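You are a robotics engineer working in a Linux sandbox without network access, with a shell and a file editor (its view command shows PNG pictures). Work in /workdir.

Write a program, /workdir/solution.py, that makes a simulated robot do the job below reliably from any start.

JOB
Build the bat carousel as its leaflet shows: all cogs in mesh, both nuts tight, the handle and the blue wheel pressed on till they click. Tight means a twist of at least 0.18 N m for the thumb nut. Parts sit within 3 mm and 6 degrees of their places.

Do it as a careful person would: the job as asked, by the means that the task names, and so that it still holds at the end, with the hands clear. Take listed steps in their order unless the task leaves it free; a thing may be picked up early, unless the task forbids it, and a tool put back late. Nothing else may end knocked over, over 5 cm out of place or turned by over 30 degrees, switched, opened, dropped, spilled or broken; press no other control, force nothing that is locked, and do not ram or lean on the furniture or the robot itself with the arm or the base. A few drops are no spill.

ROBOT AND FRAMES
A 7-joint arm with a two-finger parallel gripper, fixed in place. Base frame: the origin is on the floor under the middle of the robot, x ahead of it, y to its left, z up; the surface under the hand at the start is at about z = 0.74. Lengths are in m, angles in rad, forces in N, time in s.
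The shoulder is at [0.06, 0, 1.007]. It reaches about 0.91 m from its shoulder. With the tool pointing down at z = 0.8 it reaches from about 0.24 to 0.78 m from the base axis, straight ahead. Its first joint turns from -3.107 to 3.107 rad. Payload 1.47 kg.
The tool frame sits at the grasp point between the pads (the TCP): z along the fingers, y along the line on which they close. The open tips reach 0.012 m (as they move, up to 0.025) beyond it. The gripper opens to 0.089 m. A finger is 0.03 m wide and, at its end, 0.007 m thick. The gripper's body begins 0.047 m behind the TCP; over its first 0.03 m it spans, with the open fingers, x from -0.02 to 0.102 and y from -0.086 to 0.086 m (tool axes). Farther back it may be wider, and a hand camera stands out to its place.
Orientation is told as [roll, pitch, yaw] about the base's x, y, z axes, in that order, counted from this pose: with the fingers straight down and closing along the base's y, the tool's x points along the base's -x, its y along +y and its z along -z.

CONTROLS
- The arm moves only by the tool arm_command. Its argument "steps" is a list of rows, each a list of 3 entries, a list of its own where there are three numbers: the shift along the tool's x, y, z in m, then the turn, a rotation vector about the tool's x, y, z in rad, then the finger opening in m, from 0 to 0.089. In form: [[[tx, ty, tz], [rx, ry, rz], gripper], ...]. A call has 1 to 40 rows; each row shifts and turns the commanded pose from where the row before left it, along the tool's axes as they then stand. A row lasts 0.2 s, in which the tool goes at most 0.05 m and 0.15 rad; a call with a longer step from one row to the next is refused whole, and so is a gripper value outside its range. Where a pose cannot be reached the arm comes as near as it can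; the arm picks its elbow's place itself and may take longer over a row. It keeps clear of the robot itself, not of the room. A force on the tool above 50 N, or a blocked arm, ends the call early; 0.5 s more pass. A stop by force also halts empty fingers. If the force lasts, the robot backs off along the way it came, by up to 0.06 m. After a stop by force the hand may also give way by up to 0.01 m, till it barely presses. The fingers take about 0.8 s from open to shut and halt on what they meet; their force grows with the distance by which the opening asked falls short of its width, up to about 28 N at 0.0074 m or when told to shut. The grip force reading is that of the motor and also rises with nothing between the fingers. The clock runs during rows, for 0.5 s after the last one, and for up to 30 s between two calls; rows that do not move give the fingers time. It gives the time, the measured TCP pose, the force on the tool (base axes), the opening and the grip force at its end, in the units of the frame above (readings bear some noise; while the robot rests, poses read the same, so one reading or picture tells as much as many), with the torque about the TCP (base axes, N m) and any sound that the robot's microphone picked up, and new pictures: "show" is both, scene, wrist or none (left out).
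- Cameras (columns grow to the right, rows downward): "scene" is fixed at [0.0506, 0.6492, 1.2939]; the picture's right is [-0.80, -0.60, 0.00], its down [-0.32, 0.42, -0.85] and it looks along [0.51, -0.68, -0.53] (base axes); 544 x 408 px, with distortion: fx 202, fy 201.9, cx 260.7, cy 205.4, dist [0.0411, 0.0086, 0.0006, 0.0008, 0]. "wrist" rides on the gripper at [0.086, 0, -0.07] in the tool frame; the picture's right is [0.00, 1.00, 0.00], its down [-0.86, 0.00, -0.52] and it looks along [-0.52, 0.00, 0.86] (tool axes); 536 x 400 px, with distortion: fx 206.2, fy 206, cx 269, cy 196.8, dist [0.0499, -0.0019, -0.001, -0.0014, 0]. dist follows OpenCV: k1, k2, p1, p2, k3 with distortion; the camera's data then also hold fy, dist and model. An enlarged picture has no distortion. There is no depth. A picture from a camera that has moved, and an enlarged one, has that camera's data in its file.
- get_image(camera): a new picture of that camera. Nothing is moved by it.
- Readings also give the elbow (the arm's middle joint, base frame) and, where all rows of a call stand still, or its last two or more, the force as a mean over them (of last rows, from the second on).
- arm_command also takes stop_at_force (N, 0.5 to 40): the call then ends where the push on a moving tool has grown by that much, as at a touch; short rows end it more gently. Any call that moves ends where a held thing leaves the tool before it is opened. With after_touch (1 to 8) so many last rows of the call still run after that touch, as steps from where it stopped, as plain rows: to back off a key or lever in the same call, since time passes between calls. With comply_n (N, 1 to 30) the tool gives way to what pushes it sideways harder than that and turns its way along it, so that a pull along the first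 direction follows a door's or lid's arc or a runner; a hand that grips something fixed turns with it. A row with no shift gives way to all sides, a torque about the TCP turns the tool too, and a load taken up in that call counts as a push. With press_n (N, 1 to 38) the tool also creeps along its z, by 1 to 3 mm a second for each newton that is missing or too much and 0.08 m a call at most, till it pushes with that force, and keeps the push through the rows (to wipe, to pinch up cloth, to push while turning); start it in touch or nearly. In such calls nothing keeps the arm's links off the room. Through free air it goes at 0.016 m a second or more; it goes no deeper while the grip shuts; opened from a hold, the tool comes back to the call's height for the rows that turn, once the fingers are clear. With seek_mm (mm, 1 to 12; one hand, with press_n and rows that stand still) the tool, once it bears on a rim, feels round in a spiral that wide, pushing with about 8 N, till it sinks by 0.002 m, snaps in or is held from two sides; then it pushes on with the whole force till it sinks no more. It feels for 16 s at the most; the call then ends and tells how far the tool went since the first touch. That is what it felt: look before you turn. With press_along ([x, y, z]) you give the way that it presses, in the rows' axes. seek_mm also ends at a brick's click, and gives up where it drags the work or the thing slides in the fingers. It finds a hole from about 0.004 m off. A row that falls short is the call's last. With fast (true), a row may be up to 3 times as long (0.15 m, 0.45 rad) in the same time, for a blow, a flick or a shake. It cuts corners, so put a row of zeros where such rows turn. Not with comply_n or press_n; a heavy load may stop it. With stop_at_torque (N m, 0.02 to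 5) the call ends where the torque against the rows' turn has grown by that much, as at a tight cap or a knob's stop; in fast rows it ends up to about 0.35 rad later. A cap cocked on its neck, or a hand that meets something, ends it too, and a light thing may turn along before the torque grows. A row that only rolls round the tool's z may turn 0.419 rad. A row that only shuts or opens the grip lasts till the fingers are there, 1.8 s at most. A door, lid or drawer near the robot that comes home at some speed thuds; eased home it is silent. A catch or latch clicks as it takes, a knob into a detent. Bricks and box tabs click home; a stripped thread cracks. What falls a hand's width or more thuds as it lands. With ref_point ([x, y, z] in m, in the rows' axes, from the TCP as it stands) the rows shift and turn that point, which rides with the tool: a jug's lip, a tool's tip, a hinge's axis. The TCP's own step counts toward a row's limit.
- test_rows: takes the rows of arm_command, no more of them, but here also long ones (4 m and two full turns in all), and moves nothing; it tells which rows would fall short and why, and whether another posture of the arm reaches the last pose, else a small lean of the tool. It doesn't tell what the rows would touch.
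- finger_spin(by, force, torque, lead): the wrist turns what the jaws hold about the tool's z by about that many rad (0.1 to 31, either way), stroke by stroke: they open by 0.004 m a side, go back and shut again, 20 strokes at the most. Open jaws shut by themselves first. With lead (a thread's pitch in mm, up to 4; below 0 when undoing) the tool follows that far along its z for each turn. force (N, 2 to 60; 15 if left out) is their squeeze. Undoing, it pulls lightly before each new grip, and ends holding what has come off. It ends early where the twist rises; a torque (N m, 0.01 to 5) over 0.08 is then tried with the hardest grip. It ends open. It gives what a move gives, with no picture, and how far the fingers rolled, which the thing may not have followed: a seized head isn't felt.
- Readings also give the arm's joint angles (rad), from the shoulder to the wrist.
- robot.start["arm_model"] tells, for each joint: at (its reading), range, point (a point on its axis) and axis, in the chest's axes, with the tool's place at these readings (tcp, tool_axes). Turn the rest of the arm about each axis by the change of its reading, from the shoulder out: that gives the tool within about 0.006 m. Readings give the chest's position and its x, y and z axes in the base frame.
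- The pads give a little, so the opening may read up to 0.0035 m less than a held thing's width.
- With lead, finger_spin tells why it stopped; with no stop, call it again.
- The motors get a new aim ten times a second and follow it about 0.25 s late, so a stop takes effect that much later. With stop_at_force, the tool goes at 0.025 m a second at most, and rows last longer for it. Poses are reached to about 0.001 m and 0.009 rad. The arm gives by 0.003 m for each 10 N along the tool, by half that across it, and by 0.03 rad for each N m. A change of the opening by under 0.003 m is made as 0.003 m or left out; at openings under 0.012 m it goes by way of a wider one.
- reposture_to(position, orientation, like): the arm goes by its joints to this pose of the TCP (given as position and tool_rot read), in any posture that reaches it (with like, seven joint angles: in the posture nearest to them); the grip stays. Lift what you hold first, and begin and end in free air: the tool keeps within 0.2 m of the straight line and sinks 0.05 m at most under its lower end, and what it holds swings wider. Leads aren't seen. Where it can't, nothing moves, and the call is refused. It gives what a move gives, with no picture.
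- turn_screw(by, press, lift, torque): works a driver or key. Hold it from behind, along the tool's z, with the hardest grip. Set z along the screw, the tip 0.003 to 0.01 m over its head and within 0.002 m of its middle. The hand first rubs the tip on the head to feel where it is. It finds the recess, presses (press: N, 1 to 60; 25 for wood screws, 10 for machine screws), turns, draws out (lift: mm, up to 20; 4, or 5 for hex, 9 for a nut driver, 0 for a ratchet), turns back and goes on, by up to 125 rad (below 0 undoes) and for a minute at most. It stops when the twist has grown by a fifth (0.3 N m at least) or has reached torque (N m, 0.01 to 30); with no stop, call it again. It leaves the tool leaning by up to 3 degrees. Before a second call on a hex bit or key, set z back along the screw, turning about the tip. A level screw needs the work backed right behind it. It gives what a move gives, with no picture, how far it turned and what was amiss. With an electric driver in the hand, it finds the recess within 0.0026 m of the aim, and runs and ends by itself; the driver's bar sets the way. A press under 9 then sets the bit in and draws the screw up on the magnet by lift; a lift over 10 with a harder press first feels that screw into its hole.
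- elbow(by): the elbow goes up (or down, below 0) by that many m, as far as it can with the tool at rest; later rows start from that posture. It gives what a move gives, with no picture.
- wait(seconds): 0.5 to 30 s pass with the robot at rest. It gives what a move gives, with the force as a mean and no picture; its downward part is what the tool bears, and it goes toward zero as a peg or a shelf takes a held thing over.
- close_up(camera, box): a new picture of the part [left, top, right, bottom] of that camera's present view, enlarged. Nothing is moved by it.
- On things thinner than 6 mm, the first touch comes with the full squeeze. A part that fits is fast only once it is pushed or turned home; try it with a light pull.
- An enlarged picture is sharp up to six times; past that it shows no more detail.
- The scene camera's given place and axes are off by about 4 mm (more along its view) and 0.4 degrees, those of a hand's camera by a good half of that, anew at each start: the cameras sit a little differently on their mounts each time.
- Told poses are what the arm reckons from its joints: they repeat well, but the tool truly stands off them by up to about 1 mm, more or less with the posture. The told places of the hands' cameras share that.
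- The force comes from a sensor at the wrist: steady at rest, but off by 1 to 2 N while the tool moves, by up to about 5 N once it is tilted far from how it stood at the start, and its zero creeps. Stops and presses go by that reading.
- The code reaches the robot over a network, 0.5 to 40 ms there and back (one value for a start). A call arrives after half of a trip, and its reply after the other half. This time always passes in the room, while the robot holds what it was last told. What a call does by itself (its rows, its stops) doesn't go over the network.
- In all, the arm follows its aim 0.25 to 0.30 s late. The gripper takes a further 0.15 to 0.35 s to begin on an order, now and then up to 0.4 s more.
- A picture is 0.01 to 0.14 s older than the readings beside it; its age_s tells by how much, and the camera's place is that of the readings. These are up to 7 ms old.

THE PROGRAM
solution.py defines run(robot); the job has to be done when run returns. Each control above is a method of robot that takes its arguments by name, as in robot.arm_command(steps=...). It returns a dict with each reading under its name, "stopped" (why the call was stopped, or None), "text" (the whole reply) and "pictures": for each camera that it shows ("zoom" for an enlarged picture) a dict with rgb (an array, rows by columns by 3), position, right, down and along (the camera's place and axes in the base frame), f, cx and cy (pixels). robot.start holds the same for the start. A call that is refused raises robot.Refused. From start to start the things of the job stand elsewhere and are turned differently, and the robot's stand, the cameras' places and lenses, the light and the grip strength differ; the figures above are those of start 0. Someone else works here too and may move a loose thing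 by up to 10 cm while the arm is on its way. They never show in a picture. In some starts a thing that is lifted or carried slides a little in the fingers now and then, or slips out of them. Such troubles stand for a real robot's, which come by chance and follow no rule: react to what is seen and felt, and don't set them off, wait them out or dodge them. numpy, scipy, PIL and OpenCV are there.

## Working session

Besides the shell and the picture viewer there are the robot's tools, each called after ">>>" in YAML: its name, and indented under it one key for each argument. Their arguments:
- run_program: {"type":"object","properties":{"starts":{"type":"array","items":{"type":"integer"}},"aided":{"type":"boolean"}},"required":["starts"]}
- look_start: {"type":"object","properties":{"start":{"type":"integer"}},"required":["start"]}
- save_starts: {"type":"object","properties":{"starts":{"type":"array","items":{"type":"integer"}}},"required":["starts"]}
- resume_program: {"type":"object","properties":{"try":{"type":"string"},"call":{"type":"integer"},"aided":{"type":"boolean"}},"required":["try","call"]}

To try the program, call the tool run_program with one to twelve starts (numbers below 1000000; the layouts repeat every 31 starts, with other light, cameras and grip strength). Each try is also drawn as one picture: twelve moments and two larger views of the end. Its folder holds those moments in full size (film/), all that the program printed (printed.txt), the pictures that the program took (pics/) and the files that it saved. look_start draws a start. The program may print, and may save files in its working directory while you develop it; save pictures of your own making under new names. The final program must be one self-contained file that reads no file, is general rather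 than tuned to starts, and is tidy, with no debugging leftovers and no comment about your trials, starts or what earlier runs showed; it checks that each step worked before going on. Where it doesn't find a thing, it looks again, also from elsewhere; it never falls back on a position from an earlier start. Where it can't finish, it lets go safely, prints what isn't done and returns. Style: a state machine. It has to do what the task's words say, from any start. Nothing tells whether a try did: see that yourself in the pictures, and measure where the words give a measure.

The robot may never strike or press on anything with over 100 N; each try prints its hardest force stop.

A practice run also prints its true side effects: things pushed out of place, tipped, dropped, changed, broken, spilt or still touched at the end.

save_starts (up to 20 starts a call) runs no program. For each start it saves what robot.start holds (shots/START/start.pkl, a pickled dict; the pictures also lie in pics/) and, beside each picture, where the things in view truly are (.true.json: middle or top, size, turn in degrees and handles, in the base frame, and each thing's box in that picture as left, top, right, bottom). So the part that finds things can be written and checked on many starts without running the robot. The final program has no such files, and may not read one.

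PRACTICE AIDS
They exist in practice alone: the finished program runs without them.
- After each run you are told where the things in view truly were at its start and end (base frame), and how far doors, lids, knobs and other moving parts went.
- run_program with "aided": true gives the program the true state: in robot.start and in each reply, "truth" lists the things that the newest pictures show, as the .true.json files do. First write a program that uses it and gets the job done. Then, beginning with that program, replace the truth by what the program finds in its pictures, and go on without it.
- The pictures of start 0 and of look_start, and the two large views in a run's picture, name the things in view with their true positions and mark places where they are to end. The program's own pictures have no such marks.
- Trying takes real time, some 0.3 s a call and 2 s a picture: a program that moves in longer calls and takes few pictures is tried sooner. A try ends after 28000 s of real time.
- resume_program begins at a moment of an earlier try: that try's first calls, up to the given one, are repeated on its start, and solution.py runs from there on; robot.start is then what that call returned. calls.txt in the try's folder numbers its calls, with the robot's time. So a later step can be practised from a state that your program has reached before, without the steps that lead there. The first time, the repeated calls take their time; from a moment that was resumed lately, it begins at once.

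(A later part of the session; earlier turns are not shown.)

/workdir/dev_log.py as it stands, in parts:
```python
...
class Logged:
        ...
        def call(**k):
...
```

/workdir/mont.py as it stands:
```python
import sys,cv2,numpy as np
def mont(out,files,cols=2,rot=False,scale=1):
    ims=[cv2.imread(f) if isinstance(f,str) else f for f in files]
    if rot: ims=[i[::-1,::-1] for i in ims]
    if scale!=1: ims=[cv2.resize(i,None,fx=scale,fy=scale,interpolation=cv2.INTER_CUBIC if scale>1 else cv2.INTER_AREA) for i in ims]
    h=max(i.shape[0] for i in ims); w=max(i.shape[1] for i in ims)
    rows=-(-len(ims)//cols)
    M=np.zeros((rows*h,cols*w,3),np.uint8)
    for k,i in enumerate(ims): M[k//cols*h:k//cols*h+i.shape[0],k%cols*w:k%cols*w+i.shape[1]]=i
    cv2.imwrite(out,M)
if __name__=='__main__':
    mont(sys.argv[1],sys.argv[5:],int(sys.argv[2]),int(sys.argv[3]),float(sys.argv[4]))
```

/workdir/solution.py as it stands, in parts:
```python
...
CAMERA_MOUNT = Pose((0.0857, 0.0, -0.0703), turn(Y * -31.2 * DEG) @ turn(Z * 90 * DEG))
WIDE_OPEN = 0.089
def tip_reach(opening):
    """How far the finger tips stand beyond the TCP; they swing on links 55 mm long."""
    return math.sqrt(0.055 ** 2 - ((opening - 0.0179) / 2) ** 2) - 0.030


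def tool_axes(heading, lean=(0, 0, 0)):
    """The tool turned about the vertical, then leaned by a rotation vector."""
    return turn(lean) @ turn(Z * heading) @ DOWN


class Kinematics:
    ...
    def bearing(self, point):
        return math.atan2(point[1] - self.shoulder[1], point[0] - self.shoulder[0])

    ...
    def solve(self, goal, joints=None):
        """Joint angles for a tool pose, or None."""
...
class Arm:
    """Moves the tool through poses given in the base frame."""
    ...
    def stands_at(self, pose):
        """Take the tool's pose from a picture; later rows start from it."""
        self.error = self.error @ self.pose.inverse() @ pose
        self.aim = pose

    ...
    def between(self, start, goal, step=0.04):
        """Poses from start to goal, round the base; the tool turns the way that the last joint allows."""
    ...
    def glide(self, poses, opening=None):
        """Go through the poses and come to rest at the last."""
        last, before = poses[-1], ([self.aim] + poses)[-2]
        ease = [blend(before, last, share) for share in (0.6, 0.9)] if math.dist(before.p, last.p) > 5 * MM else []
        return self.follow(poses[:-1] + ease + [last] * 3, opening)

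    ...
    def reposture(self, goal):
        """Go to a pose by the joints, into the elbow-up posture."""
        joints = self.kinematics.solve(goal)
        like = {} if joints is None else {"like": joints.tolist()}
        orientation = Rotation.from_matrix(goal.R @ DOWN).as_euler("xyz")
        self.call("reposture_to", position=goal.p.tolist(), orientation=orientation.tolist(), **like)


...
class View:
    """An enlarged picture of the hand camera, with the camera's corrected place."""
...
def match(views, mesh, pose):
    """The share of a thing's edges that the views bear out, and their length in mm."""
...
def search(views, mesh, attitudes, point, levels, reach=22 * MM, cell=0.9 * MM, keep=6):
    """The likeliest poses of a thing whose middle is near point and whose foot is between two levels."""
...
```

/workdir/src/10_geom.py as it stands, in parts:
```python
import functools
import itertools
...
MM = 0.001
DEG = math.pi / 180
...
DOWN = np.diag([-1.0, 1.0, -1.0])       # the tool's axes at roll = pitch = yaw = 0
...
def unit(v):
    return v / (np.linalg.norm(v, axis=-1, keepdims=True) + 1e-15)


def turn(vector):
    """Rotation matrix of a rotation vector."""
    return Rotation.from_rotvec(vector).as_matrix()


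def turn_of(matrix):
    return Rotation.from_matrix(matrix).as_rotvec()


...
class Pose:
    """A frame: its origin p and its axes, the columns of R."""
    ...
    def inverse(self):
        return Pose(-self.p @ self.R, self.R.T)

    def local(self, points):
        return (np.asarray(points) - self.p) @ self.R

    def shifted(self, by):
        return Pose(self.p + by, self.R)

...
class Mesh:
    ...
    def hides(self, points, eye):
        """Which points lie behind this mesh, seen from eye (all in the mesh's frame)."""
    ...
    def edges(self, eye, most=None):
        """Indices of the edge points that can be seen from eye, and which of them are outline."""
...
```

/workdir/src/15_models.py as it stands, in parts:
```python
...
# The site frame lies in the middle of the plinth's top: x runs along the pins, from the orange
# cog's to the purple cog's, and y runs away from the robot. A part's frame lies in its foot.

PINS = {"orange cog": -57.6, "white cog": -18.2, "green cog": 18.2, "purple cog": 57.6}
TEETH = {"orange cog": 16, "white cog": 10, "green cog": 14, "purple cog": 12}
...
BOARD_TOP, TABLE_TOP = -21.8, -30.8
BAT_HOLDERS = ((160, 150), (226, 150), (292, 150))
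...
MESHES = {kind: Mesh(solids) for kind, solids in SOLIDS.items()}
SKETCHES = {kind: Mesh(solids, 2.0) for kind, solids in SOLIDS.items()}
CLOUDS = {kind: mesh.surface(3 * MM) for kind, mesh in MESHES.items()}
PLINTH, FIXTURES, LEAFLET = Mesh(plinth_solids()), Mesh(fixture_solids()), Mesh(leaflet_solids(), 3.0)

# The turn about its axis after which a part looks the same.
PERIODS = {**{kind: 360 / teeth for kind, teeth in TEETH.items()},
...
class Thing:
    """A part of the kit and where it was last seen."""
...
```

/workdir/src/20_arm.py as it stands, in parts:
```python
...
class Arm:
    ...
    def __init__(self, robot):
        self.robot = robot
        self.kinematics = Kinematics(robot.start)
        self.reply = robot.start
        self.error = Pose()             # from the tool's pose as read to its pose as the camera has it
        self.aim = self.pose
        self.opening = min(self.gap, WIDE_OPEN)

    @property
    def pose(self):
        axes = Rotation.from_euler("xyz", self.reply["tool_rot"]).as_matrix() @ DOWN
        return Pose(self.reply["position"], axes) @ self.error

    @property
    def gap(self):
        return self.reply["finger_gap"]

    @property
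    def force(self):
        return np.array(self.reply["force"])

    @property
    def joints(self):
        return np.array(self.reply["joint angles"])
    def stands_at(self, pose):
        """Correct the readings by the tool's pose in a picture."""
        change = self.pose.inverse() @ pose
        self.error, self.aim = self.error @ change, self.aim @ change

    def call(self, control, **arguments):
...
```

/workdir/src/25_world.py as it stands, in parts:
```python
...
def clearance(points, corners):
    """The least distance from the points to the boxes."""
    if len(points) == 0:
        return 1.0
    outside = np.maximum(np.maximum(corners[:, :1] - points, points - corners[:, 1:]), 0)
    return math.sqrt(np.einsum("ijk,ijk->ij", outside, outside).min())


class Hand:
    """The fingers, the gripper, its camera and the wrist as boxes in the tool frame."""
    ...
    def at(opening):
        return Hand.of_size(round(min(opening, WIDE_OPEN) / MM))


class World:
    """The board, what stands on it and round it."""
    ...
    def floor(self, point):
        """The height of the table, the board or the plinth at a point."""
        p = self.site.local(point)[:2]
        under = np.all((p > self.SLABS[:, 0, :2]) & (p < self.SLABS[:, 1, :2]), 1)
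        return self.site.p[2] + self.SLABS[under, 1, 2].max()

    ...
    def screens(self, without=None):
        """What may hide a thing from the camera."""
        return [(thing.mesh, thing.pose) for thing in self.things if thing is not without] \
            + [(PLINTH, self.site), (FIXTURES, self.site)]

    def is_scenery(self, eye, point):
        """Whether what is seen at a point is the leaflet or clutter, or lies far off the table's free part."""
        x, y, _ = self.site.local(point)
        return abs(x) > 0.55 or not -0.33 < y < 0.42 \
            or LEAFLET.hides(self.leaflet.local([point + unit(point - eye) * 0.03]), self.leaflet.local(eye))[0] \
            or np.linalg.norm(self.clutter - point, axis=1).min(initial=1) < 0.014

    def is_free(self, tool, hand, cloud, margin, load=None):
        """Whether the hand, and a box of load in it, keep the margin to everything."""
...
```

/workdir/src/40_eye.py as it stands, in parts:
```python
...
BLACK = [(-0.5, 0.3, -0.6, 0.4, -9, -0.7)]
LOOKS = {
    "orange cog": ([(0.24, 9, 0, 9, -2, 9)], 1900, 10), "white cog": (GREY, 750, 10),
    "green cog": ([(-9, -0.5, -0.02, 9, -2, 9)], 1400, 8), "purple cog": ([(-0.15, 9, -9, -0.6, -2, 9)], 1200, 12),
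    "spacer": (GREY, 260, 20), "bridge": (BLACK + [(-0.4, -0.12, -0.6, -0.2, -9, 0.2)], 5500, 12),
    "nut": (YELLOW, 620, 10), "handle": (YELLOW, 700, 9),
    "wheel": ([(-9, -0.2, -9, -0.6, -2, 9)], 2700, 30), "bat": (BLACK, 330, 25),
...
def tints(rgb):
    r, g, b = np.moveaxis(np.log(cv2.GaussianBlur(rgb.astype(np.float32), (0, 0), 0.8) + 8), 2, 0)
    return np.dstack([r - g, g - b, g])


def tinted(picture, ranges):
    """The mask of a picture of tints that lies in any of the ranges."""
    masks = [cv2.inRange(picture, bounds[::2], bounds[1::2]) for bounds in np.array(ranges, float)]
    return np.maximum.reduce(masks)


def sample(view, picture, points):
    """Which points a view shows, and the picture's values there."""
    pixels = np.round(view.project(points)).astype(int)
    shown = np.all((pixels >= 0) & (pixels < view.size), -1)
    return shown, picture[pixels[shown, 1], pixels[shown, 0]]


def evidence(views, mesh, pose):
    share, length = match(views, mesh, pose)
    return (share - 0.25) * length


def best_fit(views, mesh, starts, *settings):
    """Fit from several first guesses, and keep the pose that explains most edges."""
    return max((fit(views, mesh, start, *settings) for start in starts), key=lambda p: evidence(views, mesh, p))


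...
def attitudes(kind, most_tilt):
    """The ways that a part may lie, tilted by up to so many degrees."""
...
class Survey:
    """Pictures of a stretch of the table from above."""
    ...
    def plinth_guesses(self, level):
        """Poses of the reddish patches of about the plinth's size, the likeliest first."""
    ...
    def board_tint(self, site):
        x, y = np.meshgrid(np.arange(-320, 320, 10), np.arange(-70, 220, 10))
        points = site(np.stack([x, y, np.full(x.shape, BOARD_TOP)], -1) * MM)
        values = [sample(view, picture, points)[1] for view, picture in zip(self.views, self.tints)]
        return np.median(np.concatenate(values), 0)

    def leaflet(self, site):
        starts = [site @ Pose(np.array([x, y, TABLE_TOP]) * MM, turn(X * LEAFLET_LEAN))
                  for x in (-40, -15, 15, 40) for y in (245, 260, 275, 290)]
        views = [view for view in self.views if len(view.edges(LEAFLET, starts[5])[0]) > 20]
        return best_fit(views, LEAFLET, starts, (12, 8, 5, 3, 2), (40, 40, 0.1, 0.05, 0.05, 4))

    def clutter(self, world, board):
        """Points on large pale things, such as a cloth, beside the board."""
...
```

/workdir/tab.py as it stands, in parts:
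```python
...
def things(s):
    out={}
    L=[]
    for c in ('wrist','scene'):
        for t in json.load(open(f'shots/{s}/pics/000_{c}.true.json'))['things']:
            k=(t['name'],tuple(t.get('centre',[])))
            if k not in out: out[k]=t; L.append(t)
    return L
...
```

```bash
cd /workdir && python3 - <<'EOF'
s=open('src/25_world.py').read()
s=s.replace('''        """Whether what is seen at a point is the leaflet or clutter, or lies far off the table's free part."""
        x, y, _ = self.site.local(point)
        return abs(x) > 0.55 or not -0.33 < y < 0.42 \\
            or LEAFLET.hides(self.leaflet.local([point + unit(point - eye) * 0.03]), self.leaflet.local(eye))[0] \\
            or np.linalg.norm(self.clutter - point, axis=1).min(initial=1) < 0.014
''','''        """Whether what is seen at a point is the leaflet or clutter, or lies off the table's working area."""
        x, y, _ = self.site.local(point)
        behind = self.leaflet.local([point + unit(point - eye) * 0.03])
        return (abs(x) > 0.6 or not -0.33 < y < 0.42 or LEAFLET.hides(behind, self.leaflet.local(eye))[0]
                or np.linalg.norm(self.clutter - point, axis=1).min(initial=1) < 0.014)

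    def is_taken(self, point):
        """Whether a point lies on a known thing or a post."""
        clouds = [thing.cloud for thing in self.things] + [self.site(self.POSTS[self.POSTS[:, 2] > 0])]
        return np.linalg.norm((np.concatenate(clouds) - point)[:, :2], axis=1).min() < 5 * MM
''')
open('src/25_world.py','w').write(s)
EOF
cat > src/35_plan.py <<'EOF'


# ---------------------------------------------------------------- planning grips and ways

class Trouble(Exception):
    """Something didn't go as planned."""


# Where the pads may close on a part: the width there, the line that they touch (from z, to z, at x; in mm),
# the directions of closing that are alike (in degrees), and a price.
ROUND = np.arange(0, 360, 15)
GRIPS = {
    "orange cog": [(9.9, 22, 50, 0, ROUND, 0), (15.9, 8, 22, 0, ROUND, 0.3)],
    "purple cog": [(9.9, 22, 50, 0, ROUND, 0), (15.9, 8, 22, 0, ROUND, 0.3)],
    "white cog": [(15.9, 8, 22, 0, ROUND, 0)],
    "green cog": [(15.9, 8, 22, 0, ROUND, 0)],
    "spacer": [(17.9, 0, 25, 0, ROUND, 0)],
    "bridge": [(21.9, 0, 8, 0, (90, 270), 0)],
    "nut": [(26.9, 4.8, 13.8, 0, ROUND[1::2], 0)],
    "handle": [(17.8, 0, 14, 0, (90,), 0), (17.8, 0, 14, 0, (270,), 0),
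               (38.3, 6, 14, 10.25, (0,), 1), (38.3, 6, 14, 10.25, (180,), 1)],
    "wheel": [(57.5, 23.2, 37.8, 0, ROUND + 7.5, 0)],
    "bat": [(6, 20, 32, 0, (90, 270), 0)],
}
PITCHES = np.r_[np.arange(-60, 61, 7.5), np.arange(75, 181, 15), np.arange(-165, -60, 15)]
HOVER = 45 * MM


@dataclasses.dataclass
class Plan:
    """How a part is to be taken, and where it goes."""
    hold: Pose                          # the tool in the part's frame
    width: float
    opening: float
    place: Pose
    cost: float


@functools.cache
def holds(kind):
    """Every way of holding a part: the tool's places and axes in its frame, the widths and the prices."""
    places, axes, widths, costs = [], [], [], []
    for width, z0, z1, x, ways, price in GRIPS[kind]:
        hand, tip = Hand.at((width + 4) * MM), tip_reach(width * MM)
        line = np.linspace((x, 0, z0), (x, 0, z1), 40) * MM
        spins = turn(Z * (np.array(ways)[:, None] - ways[0]) * DEG)
        for pitch, depth, side in itertools.product(PITCHES, np.arange(-4, 30, 1.5), (-10, 0, 10)):
            R = turn(Z * (ways[0] - 90) * DEG) @ DOWN @ turn(Y * pitch * DEG)
            hold = Pose(line.mean(0) - R @ (side * MM, 0, tip - depth * MM), R)
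            across, _, along = hold.local(line).T
            touch = (z1 - z0) * np.mean((np.abs(across) < 14 * MM) & (along < tip) & (along > tip - 33 * MM))
            if touch > 3.5 and clearance(hold.local(CLOUDS[kind]), hand.boxes) > 1.4 * MM:
                cost = price + 0.3 * max(0, 9 - touch) + 0.04 * max(0, 24 - touch) + 0.03 * abs(side)
                places.append(spins @ hold.p)
                axes.append(spins @ R)
                widths += [width * MM] * len(ways)
                costs += [cost + 0.01 * abs(depth - 10)] * len(ways)
    return np.concatenate(places), np.concatenate(axes), np.array(widths), np.array(costs)


class Planner:
    def __init__(self, arm, world):
        self.arm, self.world, self.kinematics = arm, world, arm.kinematics

    def awkwardness(self, places, axes):
        """A price for each of many tool poses; infinite for those that are plainly out of reach."""
        out = unit((places - self.kinematics.shoulder) * [1, 1, 0])
        lean = np.arccos(np.clip(-axes[:, 2, 2], -1, 1)) / DEG
        outward = np.sum(axes[:, :, 2] * out, 1)
        flat = axes[:, :2, 0] + axes[:, 1::-1, 1] * [-1, 1]
        twist = np.arccos(np.clip(np.sum(unit(flat) * out[:, :2], 1), -1, 1))
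        wrist = np.linalg.norm(places - 0.247 * axes[:, :, 2] - self.kinematics.shoulder, axis=1)
        cost = 0.015 * lean + 0.0004 * lean ** 2 + 0.1 * twist + 0.5 * np.maximum(0, -outward)
        return np.where((lean < 62) & (twist < 2.8) & (wrist < 0.725), cost, np.inf)

    def reaches(self, poses):
        """Whether the arm gets through the poses, clear of its limits, its own body and a straight wrist."""
        joints = None
        for pose in poses:
            joints = self.kinematics.solve(pose, joints)
            if joints is None or abs(joints[6]) > 2.75 or joints[5] < 0.3:
                return False
            hand = pose(Hand.at(WIDE_OPEN).points) - self.kinematics.shoulder
            if np.linalg.norm(hand[:, :2], axis=1).min() < 0.16:
                return False
        return True

    def suits(self, tool, openings, cloud, margin, rise):
        """Whether the hand can work at a pose with these openings, and rise from there."""
        return (all(self.world.is_free(tool, Hand.at(opening), cloud, margin) for opening in openings)
                and self.reaches([tool, tool.shifted(Z * rise)]))

    def transfer(self, thing, places, margin, most_lean, rise=HOVER):
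        """The best plan that takes a thing to one of the places, given with their prices, or None."""
        offsets, axes, widths, costs = holds(thing.kind)
        cloud = self.world.cloud(without=thing)
        places_p = np.array([place.p for place, _ in places])
        places_R = np.array([place.R for place, _ in places])
        prices = np.array([price for _, price in places])
        leans = np.arccos(np.clip(-places_R[:, 2] @ axes[:, :, 2].T, -1, 1)).min(0) / DEG
        tools_p, tools_R = thing.pose(offsets), thing.pose.R @ axes
        tips = tools_p[:, 2] + tools_R[:, 2, 2] * [tip_reach(w) for w in widths] - 0.016 * np.abs(tools_R[:, 2, 0])
        costs = costs + self.awkwardness(tools_p, tools_R) + 0.02 * leans + 0.0004 * leans ** 2
        costs[(leans > most_lean) | (tips < self.world.level(TABLE_TOP + 1))] = np.inf
        verdicts = {}

        def suits(tool, *openings, margin, rise):
            key = (*np.round(tool.p / MM), *np.round(tool.R.ravel() * 8), *openings)
            if key not in verdicts:
                verdicts[key] = self.suits(tool, openings, cloud, margin, rise)
            return verdicts[key]

        for index in np.argsort(costs):
            if costs[index] == np.inf or len(verdicts) > 2500:
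                break
            hold, width = Pose(offsets[index], axes[index]), widths[index]
            opening = width + 2 * margin + 4 * MM
            if not suits(thing.pose @ hold, width, opening, margin=margin, rise=HOVER + 10 * MM):
                continue
            extra = prices + self.awkwardness(places_p + places_R @ hold.p, places_R @ hold.R)
            for k in np.argsort(extra)[:np.isfinite(extra).sum()]:
                if suits(places[k][0] @ hold, width, width + 6 * MM, margin=1.5 * MM, rise=rise):
                    return Plan(hold, width, opening, places[k][0], costs[index] + extra[k])
        return None

    def best_transfer(self, thing, places, most_lean, **options):
        """Weigh plans with more room round the fingers against plainer ones with less."""
        best = None
        for margin, price in ((5 * MM, 0), (2.5 * MM, 0.5), (1.2 * MM, 1.5)):
            plan = self.transfer(thing, places, margin, most_lean, **options)
            if plan and (best is None or plan.cost + price < best.cost):
                best = dataclasses.replace(plan, cost=plan.cost + price)
            if best and best.cost < 1.5 + price:
                break
        return best

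    def free_spots(self, thing):
        """Level spots with room for the hand, where a part can be set down to be taken anew; the best first."""
        tree = cKDTree(np.concatenate([self.world.cloud(without=thing), self.world.site(PLINTH.points)])[:, :2])
        spots = []
        for x, y in itertools.product(range(-280, 281, 20), (-165, -145, -125, -30, -10, 10, 30, 50, 70)):
            point = self.world.site(np.array([x, y, 0]) * MM)
            point[2] = self.world.floor(point)
            room = tree.query(point[:2])[0] - thing.mesh.radius
            reach = math.dist(point[:2], self.kinematics.shoulder[:2])
            if room > 25 * MM and point[2] < self.world.level(-1):
                cost = 30 * max(0, 0.075 - room) + 5 * abs(reach - 0.52) + math.dist(point, thing.middle)
                spots.append((cost, point))
        chosen = []
        for _, point in sorted(spots, key=lambda spot: spot[0]):
            if all(math.dist(point, other) > 0.08 for other in chosen):
                chosen.append(point)
        return chosen[:3]

    def way(self, goal, opening, held=None, load=None):
        """Poses that lead to a goal: up, across above everything, and down."""
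        def raised(pose, level):
            out = (pose.p - self.kinematics.shoulder) * [1, 1, 0]
            rise = max(0, level - pose.p[2])
            return pose.shifted(Z * rise - unit(out) * (0.35 * rise if np.linalg.norm(out) > 0.64 else 0))

        start, hand, cloud = self.arm.aim, Hand.at(opening), self.world.cloud(without=held)
        for level in np.arange(min(start.p[2], goal.p[2]), 1.1, 0.015):
            up, over = raised(start, level), raised(goal, level)
            across = self.arm.between(up, over)
            ends = [self.arm.between(a, b, 0.03) if math.dist(a.p, b.p) > MM else []
                    for a, b in ((start, up), (over, goal))]
            if (all(self.world.is_free(pose, hand, cloud, 18 * MM, load) for pose in [up] + across)
                    and self.reaches((ends[0] + across + ends[1])[1:])):
                return ends[0] + across + ends[1]
        raise Trouble("no free way for the arm")
EOF
sed -i 's/^import functools$/import dataclasses\nimport enum\nimport functools/' src/10_geom.py
cat >> src/40_eye.py <<'EOF'


class Eye:
    """Takes enlarged pictures with the hand camera."""

    def __init__(self, arm):
        picture = arm.robot.start["pictures"]["wrist"]
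        self.arm, self.lens = arm, Pose()
        self.f, self.centre = picture["f"], np.array([picture["cx"], picture["cy"]])
        self.size, self.bulge = np.array(picture["rgb"].shape[1::-1]), picture["dist"][0]

    def frame(self, box, screens=()):
        picture = self.arm.robot.close_up(camera="wrist", box=[int(side) for side in box])["pictures"]["zoom"]
        view = View(picture, self.lens, screens)
        view.screens.append((Hand.at(self.arm.gap).screen, view.tool))
        self.arm.stands_at(view.tool)
        return view

    def look(self, point, radius, screens=()):
        """A picture of all that lies within a radius of a point."""
        q = (self.arm.pose @ CAMERA_MOUNT @ self.lens).local(point)
        depth = max(q[2], 0.03)
        spot = q[:2] / depth
        middle = spot * (1 + self.bulge * spot @ spot) * self.f + self.centre
        half = np.clip(radius * self.f / depth * math.sqrt(1 + spot @ spot), 34, self.size[1] / 2 - 2)
        half = half * self.size / self.size[1]
        middle = np.clip(middle, half, self.size - half)
        return self.frame(np.r_[middle - half, middle + half], screens)

    def strip(self):
        """Two pictures that together show what lies ahead of the fingers."""
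        width, height = self.size
        return [self.frame((left * width, 0.01 * height, (left + 0.5) * width, 0.51 * height))
                for left in (0.055, 0.445)]
EOF
cat > src/50_scout.py <<'EOF'


class Scout:
    """Moves the hand about to find the plinth and the parts."""

    def __init__(self, arm):
        self.arm, self.eye = arm, Eye(arm)
        self.world = self.planner = self.board = None

    def travel(self, goal, opening=WIDE_OPEN, held=None, load=None):
        """Go to a pose in free air; with nothing held, the fingers take the opening on the way."""
        widest = self.arm.gap if held else max(opening, self.arm.gap)
        if not self.arm.glide(self.planner.way(goal, widest, held, load), None if held else opening):
            raise Trouble("the arm was stopped on its way")
        if abs(self.arm.joints[2]) > 0.6:
            self.arm.call("elbow", by=0.1)

    def station(self, bearing, reach, height, side):
        """A pose from which the camera looks down and to the side."""
        place = self.arm.kinematics.shoulder[:2] + reach * np.array([math.cos(bearing), math.sin(bearing)])
        return Pose(np.r_[place, height], tool_axes(bearing + side * math.pi / 2))

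    def sweep(self, side, reach=0.52):
        """Pictures of the whole table from high above."""
        stations = [self.station(b * DEG + (1 - side) * 0.08, reach, 1.05, side) for b in range(-55, 66, 20)]
        if math.dist(self.arm.aim.p, stations[0].p) > math.dist(self.arm.aim.p, stations[-1].p):
            stations.reverse()
        if self.world is None:
            self.arm.reposture(stations[len(stations) // 2])
        else:
            self.travel(stations[0])
        views = []
        for station in stations:
            self.arm.glide(self.arm.between(self.arm.aim, station), WIDE_OPEN)
            views += self.eye.strip()
        return Survey(views)

    def find_site(self, survey):
        """Find the plinth, and from it the camera's error on its mount and the rest of the fixed things."""
        for guess in survey.plinth_guesses(0.74 - TABLE_TOP * MM):
            starts = [guess.shifted(np.array([x, y, 0]) * MM) for x in (-5, 5) for y in (-5, 5)]
            site = best_fit(survey.views, PLINTH, starts, (8, 5, 3, 2), (20, 20, 1, 0.1, 0.1, 5))
            if match(survey.views, PLINTH, site)[0] > 0.15 and self.calibrate(site):
                break
        else:
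            return False
        for view in survey.views:
            view.camera = view.told @ self.eye.lens
        self.board = survey.board_tint(site)
        self.world.leaflet = survey.leaflet(self.world.site)
        self.world.clutter = survey.clutter(self.world, self.board)
        return True

    def calibrate(self, site):
        """Look at the plinth from all sides."""
        views = []
        for heading, lean in ((90, X * 17), (90, -Y * 28), (180, -Y * 28), (180, Y * 17), (270, Y * 23), (270, -X * 17)):
            R = tool_axes(heading * DEG, lean * DEG)
            self.arm.glide(self.arm.between(self.arm.aim, Pose(site.p + Z * 0.04 - R @ (0.02, 0, 0.115), R)))
            views += [self.eye.look(site((x, 0, 0.015)), 0.055) for x in (-0.07, 0.07)]
        site, lens = calibrate(views, PLINTH, site, self.eye.lens)
        if match(views, PLINTH, site)[0] < 0.3:
            self.arm.glide(self.arm.between(self.arm.aim, self.station(0, 0.5, 1.05, 1)))
            return False
        self.eye.lens, self.world = lens, World(site)
        self.planner = Planner(self.arm, self.world)
        return True

    def vantage(self, point, side, slant, height, inset=0.0):
        """A pose with the tool upright from which the camera sees a point at a slant."""
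        shoulder = self.arm.kinematics.shoulder
        reach = np.clip(math.dist(point[:2], shoulder[:2]), 0.42, 0.60) + inset
        pose = self.station(self.arm.kinematics.bearing(point), reach, self.world.level(BOARD_TOP) + height, side)
        return pose.shifted(pose.R[:, 0] * (height * math.tan(slant * DEG) - CAMERA_MOUNT.p[0]) + Z * CAMERA_MOUNT.p[2])

    def close_ups(self, point, radius, side, without=None):
        """Pictures of a spot from two directions."""
        views = []
        for slant, inset in ((-8, 0.04), (36, -0.04)):
            self.travel(self.vantage(point, side, slant, 0.25, inset))
            views.append(self.eye.look(point, radius, self.world.screens(without)))
        return views

    def identify(self, point, kinds, side):
        """The part of one of these kinds that lies near a point, or None."""
        radius = max(MESHES[kind].radius for kind in kinds)
        views = self.close_ups(point, radius + 25 * MM, side)
        cloud = self.world.cloud()
        near = cloud[np.linalg.norm((cloud - point)[:, :2], axis=1) < radius + 10 * MM]
        levels = self.world.level(TABLE_TOP), near[:, 2].max(initial=max(self.world.floor(point), self.world.level(BOARD_TOP)))
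        found = []
        for kind in kinds:
            ways = attitudes(kind, {"bridge": 0, "spacer": 90}.get(kind, 180))
            starts = search(views, SKETCHES[kind], ways, point, levels)
            thing = Thing(kind, best_fit(views, MESHES[kind], starts))
            if self.is_shown(thing, views):
                found.append((evidence(views, thing.mesh, thing.pose), thing))
        return max(found, key=lambda item: item[0], default=(0, None))[1]

    def is_shown(self, thing, views, least=0.36):
        """Whether the views bear out a thing's edges, and show its colour there."""
        shares = []
        for view in views:
            points = thing.cloud[::3]
            mask = cv2.dilate(tinted(tints(view.rgb) - self.board, LOOKS[thing.kind][0]), np.ones((3, 3)))
            shares.append(np.sum(sample(view, mask, points)[1] > 0) / len(points))
        share, length = match(views, thing.mesh, thing.pose)
        return share > least and length > 25 and max(shares) > 0.08

    def homes(self, kind):
        """Where the board has holders for parts of a kind."""
        spots = {"bat": [(x, y, BOARD_TOP + 23) for x, y in BAT_HOLDERS], "bridge": [(0, 125, BOARD_TOP + 14)]}
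        return [self.world.site(np.array(spot) * MM) for spot in spots.get(kind, ())]

    def missing(self, kind):
        return KIT.count(kind) - sum(thing.kind == kind for thing in self.world.things)

    def take_stock(self, survey, side):
        """Look closely at what the survey shows of the parts that are missing."""
        for kind in ("bridge", "wheel", "bat", "orange cog", "purple cog", "green cog", "handle", "nut", "white cog", "spacer"):
            if not self.missing(kind):
                continue
            sightings = [point for _, point in survey.sightings(kind, self.world, self.board)]
            looks = 0
            for point in self.homes(kind) + sightings:
                if self.missing(kind) and looks < 7 and not self.world.is_taken(point):
                    looks += 1
                    kinds = [k for k in LOOKS if LOOKS[k][0] is LOOKS[kind][0] and self.missing(k)]
                    thing = self.identify(point, [kind] if LOOKS[kind][0] is BLACK else kinds, side)
                    if thing and all(math.dist(thing.middle, other.middle) > 8 * MM for other in self.world.things):
                        self.world.things.append(thing)
EOF
python3 - <<'EOF'
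m=open('/workdir/src/15_models.py').read()
m=m.replace('''# The turn about its axis''','''# The parts in the order of the leaflet's steps.
KIT = ["orange cog", "white cog", "green cog", "purple cog", "spacer", "spacer", "bridge", "nut", "nut",
       "handle", "wheel", "bat", "bat", "bat"]

# The turn about its axis''')
open('/workdir/src/15_models.py','w').write(m)
EOF
cat >> dev_log.py <<'EOF'

import os
VIEWS = []; LOG = [None]
def note(*a):
    LOG[0].note(*[np.round(x, 2) if isinstance(x, (float, np.ndarray, np.floating)) else x for x in a])
def flush_views(keep=2):
    os.makedirs('ov', exist_ok=True)
    while len(VIEWS) > keep:
        v = VIEWS.pop(0)
        if not v.drawn and v.n > 0 and False: continue
        im = v.rgb[:, :, ::-1].copy()
        for m, p in v.drawn.values():
            for u in v.edges(m, p)[1]: cv2.circle(im, tuple(int(a) for a in u * 16), 10, (255, 255, 0), -1, cv2.LINE_AA, 4)
        cv2.putText(im, str(v.n), (4, 18), 0, 0.6, (255, 255, 255), 2)
        cv2.imwrite(f'ov_{v.n:04d}.jpg', im)
_frame = Eye.frame
def frame(self, *a, **k):
    flush_views(14); v = _frame(self, *a, **k); v.drawn = {}; v.n = LOG[0].n; VIEWS.append(v); return v
Eye.frame = frame
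def _record(f):
    def g(views, mesh, *a, **k):
        p = f(views, mesh, *a, **k)
        for v in views:
            if hasattr(v, 'drawn'): v.drawn[id(mesh)] = (mesh, p)
        return p
    return g
fit = _record(fit); best_fit = _record(best_fit)
def fmt(p):
    return f'[{p.p[0]/MM:.1f} {p.p[1]/MM:.1f} {p.p[2]/MM:.1f}] tilt {p.tilt/DEG:.1f} head {p.heading/DEG:.1f}'
_shown = Scout.is_shown
def is_shown(self, thing, views, *a, **k):
    ok = _shown(self, thing, views, *a, **k)
    note('  shown' if ok else '  NOT shown', thing.kind, fmt(self.world.site.inverse() @ thing.pose), np.array(match(views, thing.mesh, thing.pose)), 'pic', views[-1].n)
    return ok
Scout.is_shown = is_shown
EOF
cat > x_stock.py <<'EOF'
def run(robot):
    robot=LOG[0]=Logged(robot); t0=_time.process_time()
    try:
        arm=Arm(robot); sc=Scout(arm); S=sc.sweep(1); note('site',sc.find_site(S)); W=sc.world
        note(fmt(W.site),'lens',sc.eye.lens.p/MM,turn_of(sc.eye.lens.R)/DEG,'leaf',fmt(W.site.inverse()@W.leaflet))
        sc.take_stock(S,1)
        for t in W.things: note('THING',t.kind,t.middle/MM,t.pose.tilt/DEG,t.pose.heading/DEG)
        pickle.dump(dict(site=(W.site.p,W.site.R),leaf=(W.leaflet.p,W.leaflet.R),clutter=W.clutter,things=[(t.kind,t.pose.p,t.pose.R) for t in W.things],lens=(sc.eye.lens.p,sc.eye.lens.R),board=sc.board),open('world.pkl','wb'))
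        print(len(W.things),'cpu',round(_time.process_time()-t0))
    finally: flush_views(0)
EOF
cat src/*.py dev_log.py x_stock.py > solution.py; python3 -c "import solution"
```

```text
(no output)
```

>>> run_program:
  starts: [0,24]
  aided: true

```text
start 0: the program ran to its end; ended at 163 s after 97 calls; force stops 0; side effects: none; picture: runs/014_start0/film.png
truly, at the start (base frame, m): orange cog middle [0.683, 0.315, 0.776], turned 32.0 degrees; white cog middle [0.381, 0.181, 0.751], turned -121.0 degrees; green cog middle [0.497, 0.354, 0.751], turned -109.0 degrees; purple cog middle [0.74, -0.011, 0.779], turned 132.0 degrees; spacer pillar middle [0.738, 0.233, 0.761], turned -136.0 degrees; spacer pillar middle [0.714, 0.046, 0.761], turned 85.0 degrees; bridge bar middle [0.668, -0.03, 0.763], turned -90.0 degrees; flying bat middle [0.693, -0.19, 0.772], turned -90.0 degrees; flying bat middle [0.693, -0.322, 0.772], turned -90.0 degrees; thumb nut middle [0.483, -0.342, 0.756], turned -102.0 degrees; thumb nut middle [0.46, -0.215, 0.751], turned 88.0 degrees; winding handle middle [0.751, -0.173, 0.757], turned 3.0 degrees; bat wheel middle [0.564, -0.258, 0.768], turned -70.0 degrees; carousel plinth middle [0.543, -0.03, 0.782], turned -90.0 degrees; bat carousel board middle [0.618, -0.03, 0.75], turned -90.0 degrees
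truly, at the end (base frame, m): orange cog middle [0.683, 0.315, 0.776], turned 32.0 degrees; white cog middle [0.381, 0.181, 0.751], turned -121.0 degrees; green cog middle [0.497, 0.354, 0.751], turned -109.0 degrees; purple cog middle [0.74, -0.011, 0.779], turned 132.0 degrees; spacer pillar middle [0.738, 0.233, 0.761], turned -136.0 degrees; spacer pillar middle [0.714, 0.046, 0.761], turned 85.0 degrees; bridge bar middle [0.668, -0.03, 0.763], turned -90.0 degrees; thumb nut middle [0.46, -0.215, 0.751], turned 88.0 degrees; winding handle middle [0.751, -0.173, 0.757], turned 3.0 degrees; bat wheel middle [0.564, -0.258, 0.768], turned -70.0 degrees; carousel plinth middle [0.543, -0.03, 0.782], turned -90.0 degrees; bat carousel board middle [0.618, -0.03, 0.75], turned -90.0 degrees; bat carousel leaflet middle [0.898, -0.032, 0.873], turned -90.0 degrees
14 cpu 32

start 24: the program crashed; ended at 154 s after 96 calls; force stops 0; side effects: none; picture: runs/014_start24/film.png
truly, at the start (base frame, m): orange cog middle [0.632, 0.312, 0.777], turned -14.0 degrees; white cog middle [0.387, -0.041, 0.751], turned 47.0 degrees; green cog middle [0.515, 0.295, 0.76], turned 125.0 degrees; purple cog middle [0.721, 0.186, 0.779], turned -66.0 degrees; spacer pillar middle [0.787, 0.25, 0.748], turned 90.0 degrees; spacer pillar middle [0.753, -0.112, 0.761], turned 170.0 degrees; bridge bar middle [0.668, -0.03, 0.763], turned -90.0 degrees; flying bat middle [0.693, -0.19, 0.772], turned -90.0 degrees; flying bat middle [0.693, -0.256, 0.772], turned -90.0 degrees; flying bat middle [0.693, -0.322, 0.772], turned -90.0 degrees; thumb nut middle [0.439, 0.08, 0.747], turned 52.0 degrees; thumb nut middle [0.429, -0.199, 0.747], turned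 73.0 degrees; winding handle middle [0.721, -0.033, 0.757], turned -22.0 degrees; bat wheel middle [0.791, -0.336, 0.759], turned 164.0 degrees; carousel plinth middle [0.543, -0.03, 0.782], turned -90.0 degrees; tea towel middle [0.548, -0.503, 0.76], its own corners [[0.542, -0.635, 0.741], [0.608, -0.521, 0.742], [0.491, -0.398, 0.741], [0.521, -0.587, 0.759]], 23% lying open
truly, at the end (base frame, m): orange cog middle [0.632, 0.312, 0.777], turned -14.0 degrees; white cog middle [0.387, -0.041, 0.751], turned 47.0 degrees; green cog middle [0.515, 0.295, 0.76], turned 125.0 degrees; purple cog middle [0.721, 0.186, 0.779], turned -66.0 degrees; spacer pillar middle [0.787, 0.25, 0.748], turned 90.0 degrees; spacer pillar middle [0.753, -0.112, 0.761], turned 170.0 degrees; bridge bar middle [0.668, -0.03, 0.763], turned -90.0 degrees; flying bat middle [0.693, -0.19, 0.772], turned -90.0 degrees; flying bat middle [0.693, -0.256, 0.772], turned -90.0 degrees; thumb nut middle [0.439, 0.08, 0.747], turned 52.0 degrees; thumb nut middle [0.429, -0.199, 0.747], turned 73.0 degrees; winding handle middle [0.721, -0.033, 0.757], turned -22.0 degrees; bat wheel middle [0.791, -0.336, 0.759], turned 164.0 degrees; bat carousel leaflet middle [0.893, -0.018, 0.873], turned -91.0 degrees; bat carousel board middle [0.618, -0.03, 0.75], turned -90.0 degrees; carousel plinth middle [0.543, -0.03, 0.782], turned -90.0 degrees
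Traceback (most recent call last):
  File "solution.py", line 1319, in run
    sc.take_stock(S,1)
    ~~~~~~~~~~~~~^^^^^
  File "solution.py", line 1252, in take_stock
    thing = self.identify(point, [kind] if LOOKS[kind][0] is BLACK else kinds, side)
  File "solution.py", line 1210, in identify
    views = self.close_ups(point, radius + 25 * MM, side)
  File "solution.py", line 1203, in close_ups
    self.travel(self.vantage(point, side, slant, 0.25, inset))
    ~~~~~~~~~~~^^^^^^^^^^^^^^^^^^^^^^^^^^^^^^^^^^^^^^^^^^^^^^^
  File "solution.py", line 1136, in travel
    if not self.arm.glide(self.planner.way(goal, widest, held, load), None if held else opening):
           ~~~~~~~~~~~~~~^^^^^^^^^^^^^^^^^^^^^^^^^^^^^^^^^^^^^^^^^^^^^^^^^^^^^^^^^^^^^^^^^^^^^^^
  File "solution.py", line 452, in glide
    if not self.follow(poses[:-1] + ease + [last] * 3, opening):
           ~~~~~~~~~~~^^^^^^^^^^^^^^^^^^^^^^^^^^^^^^^^^^^^^^^^^
  File "solution.py", line 441, in follow
    self.call("arm_command", steps=rows, **options)
    ~~~~~~~~~^^^^^^^^^^^^^^^^^^^^^^^^^^^^^^^^^^^^^^
  File "solution.py", line 406, in call
    self.reply = getattr(self.robot, control)(**arguments)
                 ~~~~~~~~~~~~~~~~~~~~~~~~~~~~^^^^^^^^^^^^^
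  File "solution.py", line 1269, in call
    try: r = getattr(s._r, name)(**k)
             ~~~~~~~~~~~~~~~~~~~^^^^^
Refused: row 1 steps farther than a row can; nothing moved
```

```bash
cd /workdir; grep -v "^   #" runs/014_start*/log.txt -h | cut -c1-200
```

```text
site True
[542.7 -30.4 770.4] tilt 0.2 head -89.8 lens [ 0.09  0.42 -1.91] [ 0.01  0.02 -0.25] leaf [-8.2 261.8 -30.8] tilt 61.5 head -0.2
  shown bridge [-0.5 126.4 -14.2] tilt 11.2 head 179.9 [6.80e-01 9.89e+02] pic 44
  shown wheel [228.1 20.0 -21.4] tilt 0.2 head 139.3 [  0.67 643.13] pic 49
  shown bat [158.5 151.3 -24.0] tilt 2.1 head -179.9 [  0.63 279.4 ] pic 53
  shown bat [223.0 153.0 -21.7] tilt 6.5 head 178.8 [  0.57 190.  ] pic 57
  shown bat [291.5 150.1 -22.8] tilt 1.6 head 179.8 [  0.63 291.27] pic 61
  shown orange cog [-335.8 141.3 -23.9] tilt 16.1 head 99.8 [5.2000e-01 8.9131e+02] pic 65
  shown purple cog [-18.7 196.8 -22.4] tilt 0.4 head 101.1 [5.2000e-01 6.9279e+02] pic 69
  shown green cog [-383.1 -44.8 -29.7] tilt 1.0 head 109.5 [5.0000e-01 8.3806e+02] pic 73
  shown nut [312.0 -61.0 -21.7] tilt 1.2 head 80.5 [  0.57 282.57] pic 77
  NOT shown handle [325.8 -57.9 -3.2] tilt 85.2 head -137.5 [2.1000e-01 3.2044e+02] pic 77
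  shown nut [145.1 201.0 -13.9] tilt 98.3 head 71.8 [  0.37 241.13] pic 81
  shown handle [128.4 216.7 -13.1] tilt 89.9 head -81.4 [  0.63 409.21] pic 81
  shown nut [183.6 -78.4 -25.1] tilt 44.5 head 87.7 [  0.54 285.36] pic 85
  shown white cog [-210.9 -161.1 -30.0] tilt 0.7 head 112.7 [5.1000e-01 6.3757e+02] pic 89
  NOT shown spacer [-215.4 -166.8 -16.2] tilt 89.4 head 95.8 [  0.27 221.55] pic 89
  shown spacer [-75.4 171.6 -22.3] tilt 0.3 head 108.6 [  0.53 220.32] pic 93
  shown spacer [-262.8 195.1 -21.8] tilt 2.6 head 90.0 [  0.58 209.42] pic 97
THING bridge [668.3  -29.4  760.53] 11.38 90.16
THING wheel [ 563.64 -258.42  768.29] 0.1 49.55
THING bat [ 693.82 -188.62  770.2 ] 2.23 90.36
THING bat [ 694.54 -254.45  772.46] 6.57 89.06
THING bat [ 693.27 -321.57  771.55] 1.75 90.07
THING orange cog [682.38 314.24 775.49] 16.13 9.97
THING purple cog [739.27 -10.69 778.75] 0.54 11.37
THING green cog [496.49 352.69 751.09] 1.03 19.75
THING nut [ 482.82 -342.47  755.78] 1.31 -9.33
THING handle [ 750.47 -173.33  757.11] 89.87 -170.97
THING nut [ 460.17 -214.52  750.22] 44.71 -2.01
THING white cog [380.97 179.94 750.62] 0.59 22.91
THING spacer [714.01  45.57 761.13] 0.18 18.86
THING spacer [737.29 233.02 761.41] 2.4 0.25
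site True
[543.7 -28.6 770.2] tilt 0.2 head -90.2 lens [1.23 2.16 0.89] [ 0.07 -0.37  0.2 ] leaf [-16.1 256.5 -30.9] tilt 61.5 head -0.6
  shown bridge [-0.2 124.6 -11.8] tilt 6.2 head 180.0 [6.7000e-01 1.0174e+03] pic 44
  shown wheel [306.6 248.3 -30.8] tilt 1.8 head 133.4 [6.200e-01 6.993e+02] pic 49
  shown bat [160.0 152.0 -21.9] tilt 2.2 head 179.8 [  0.63 270.53] pic 53
  shown bat [225.9 151.5 -21.6] tilt 1.5 head 179.7 [  0.61 181.22] pic 57
  shown bat [292.0 152.0 -21.5] tilt 2.2 head -179.9 [  0.59 255.18] pic 61
  shown orange cog [-332.1 87.9 -23.1] tilt 19.3 head 98.7 [5.3000e-01 9.2582e+02] pic 65
  shown purple cog [-216.3 177.3 -22.1] tilt 0.2 head 84.3 [5.7000e-01 6.5709e+02] pic 69
  shown green cog [-325.4 -29.1 -22.4] tilt 0.2 head 86.5 [5.2000e-01 7.7135e+02] pic 73
  shown nut [-0.9 172.2 -18.9] tilt 94.0 head 101.7 [  0.4  225.26] pic 77
  shown handle [-7.7 192.7 -13.2] tilt 89.8 head -106.1 [  0.6 403.7] pic 77
  shown nut [168.8 -113.6 -30.1] tilt 2.6 head 95.5 [  0.52 294.75] pic 81
  shown nut [-109.4 -105.5 -30.5] tilt 2.9 head 82.3 [  0.52 287.56] pic 85
  shown white cog [11.6 -155.3 -30.8] tilt 0.2 head 101.1 [6.1000e-01 6.2532e+02] pic 89
  NOT shown spacer [28.3 -154.3 -19.2] tilt 87.6 head 105.8 [  0.31 206.17] pic 89
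  shown spacer [-280.2 254.9 -23.3] tilt 90.6 head 92.5 [  0.62 243.45] pic 93
   REFUSED arm_command {'steps': 11, 'sum': [207.2, 83.3, -18.1], 'g': 89.0} row 1 steps farther than a row can; nothing moved
```

```bash
cd /workdir && python3 - <<'EOF'
s=open('src/20_arm.py').read()
s=s.replace('''    @property
    def pose(self):
        axes = Rotation.from_euler("xyz", self.reply["tool_rot"]).as_matrix() @ DOWN
        return Pose(self.reply["position"], axes) @ self.error
''','''    @property
    def reading(self):
        return Pose(self.reply["position"], Rotation.from_euler("xyz", self.reply["tool_rot"]).as_matrix() @ DOWN)

    @property
    def pose(self):
        return self.reading @ self.error
''')
s=s.replace('''        change = self.pose.inverse() @ pose
        self.error, self.aim = self.error @ change, self.aim @ change
''','''        self.aim = self.aim @ self.pose.inverse() @ pose
        self.error = self.reading.inverse() @ pose
''')
open('src/20_arm.py','w').write(s)
EOF
R=runs/014_start0; python3 mont.py v/a.png 3 0 1 $R/ov_0042.jpg $R/ov_0044.jpg $R/ov_0051.jpg $R/ov_0053.jpg $R/ov_0055.jpg $R/ov_0057.jpg; ls $R | head -40 | tr '\n' ' '
```

```text
calls.txt film film.png log.txt ov ov_0003.jpg ov_0004.jpg ov_0006.jpg ov_0007.jpg ov_0009.jpg ov_0010.jpg ov_0012.jpg ov_0013.jpg ov_0015.jpg ov_0016.jpg ov_0018.jpg ov_0019.jpg ov_0021.jpg ov_0022.jpg ov_0024.jpg ov_0025.jpg ov_0027.jpg ov_0028.jpg ov_0030.jpg ov_0031.jpg ov_0033.jpg ov_0034.jpg ov_0036.jpg ov_0037.jpg ov_0039.jpg ov_0040.jpg ov_0042.jpg ov_0044.jpg ov_0046.jpg ov_0049.jpg ov_0051.jpg ov_0053.jpg ov_0055.jpg ov_0057.jpg ov_0059.jpg 
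```

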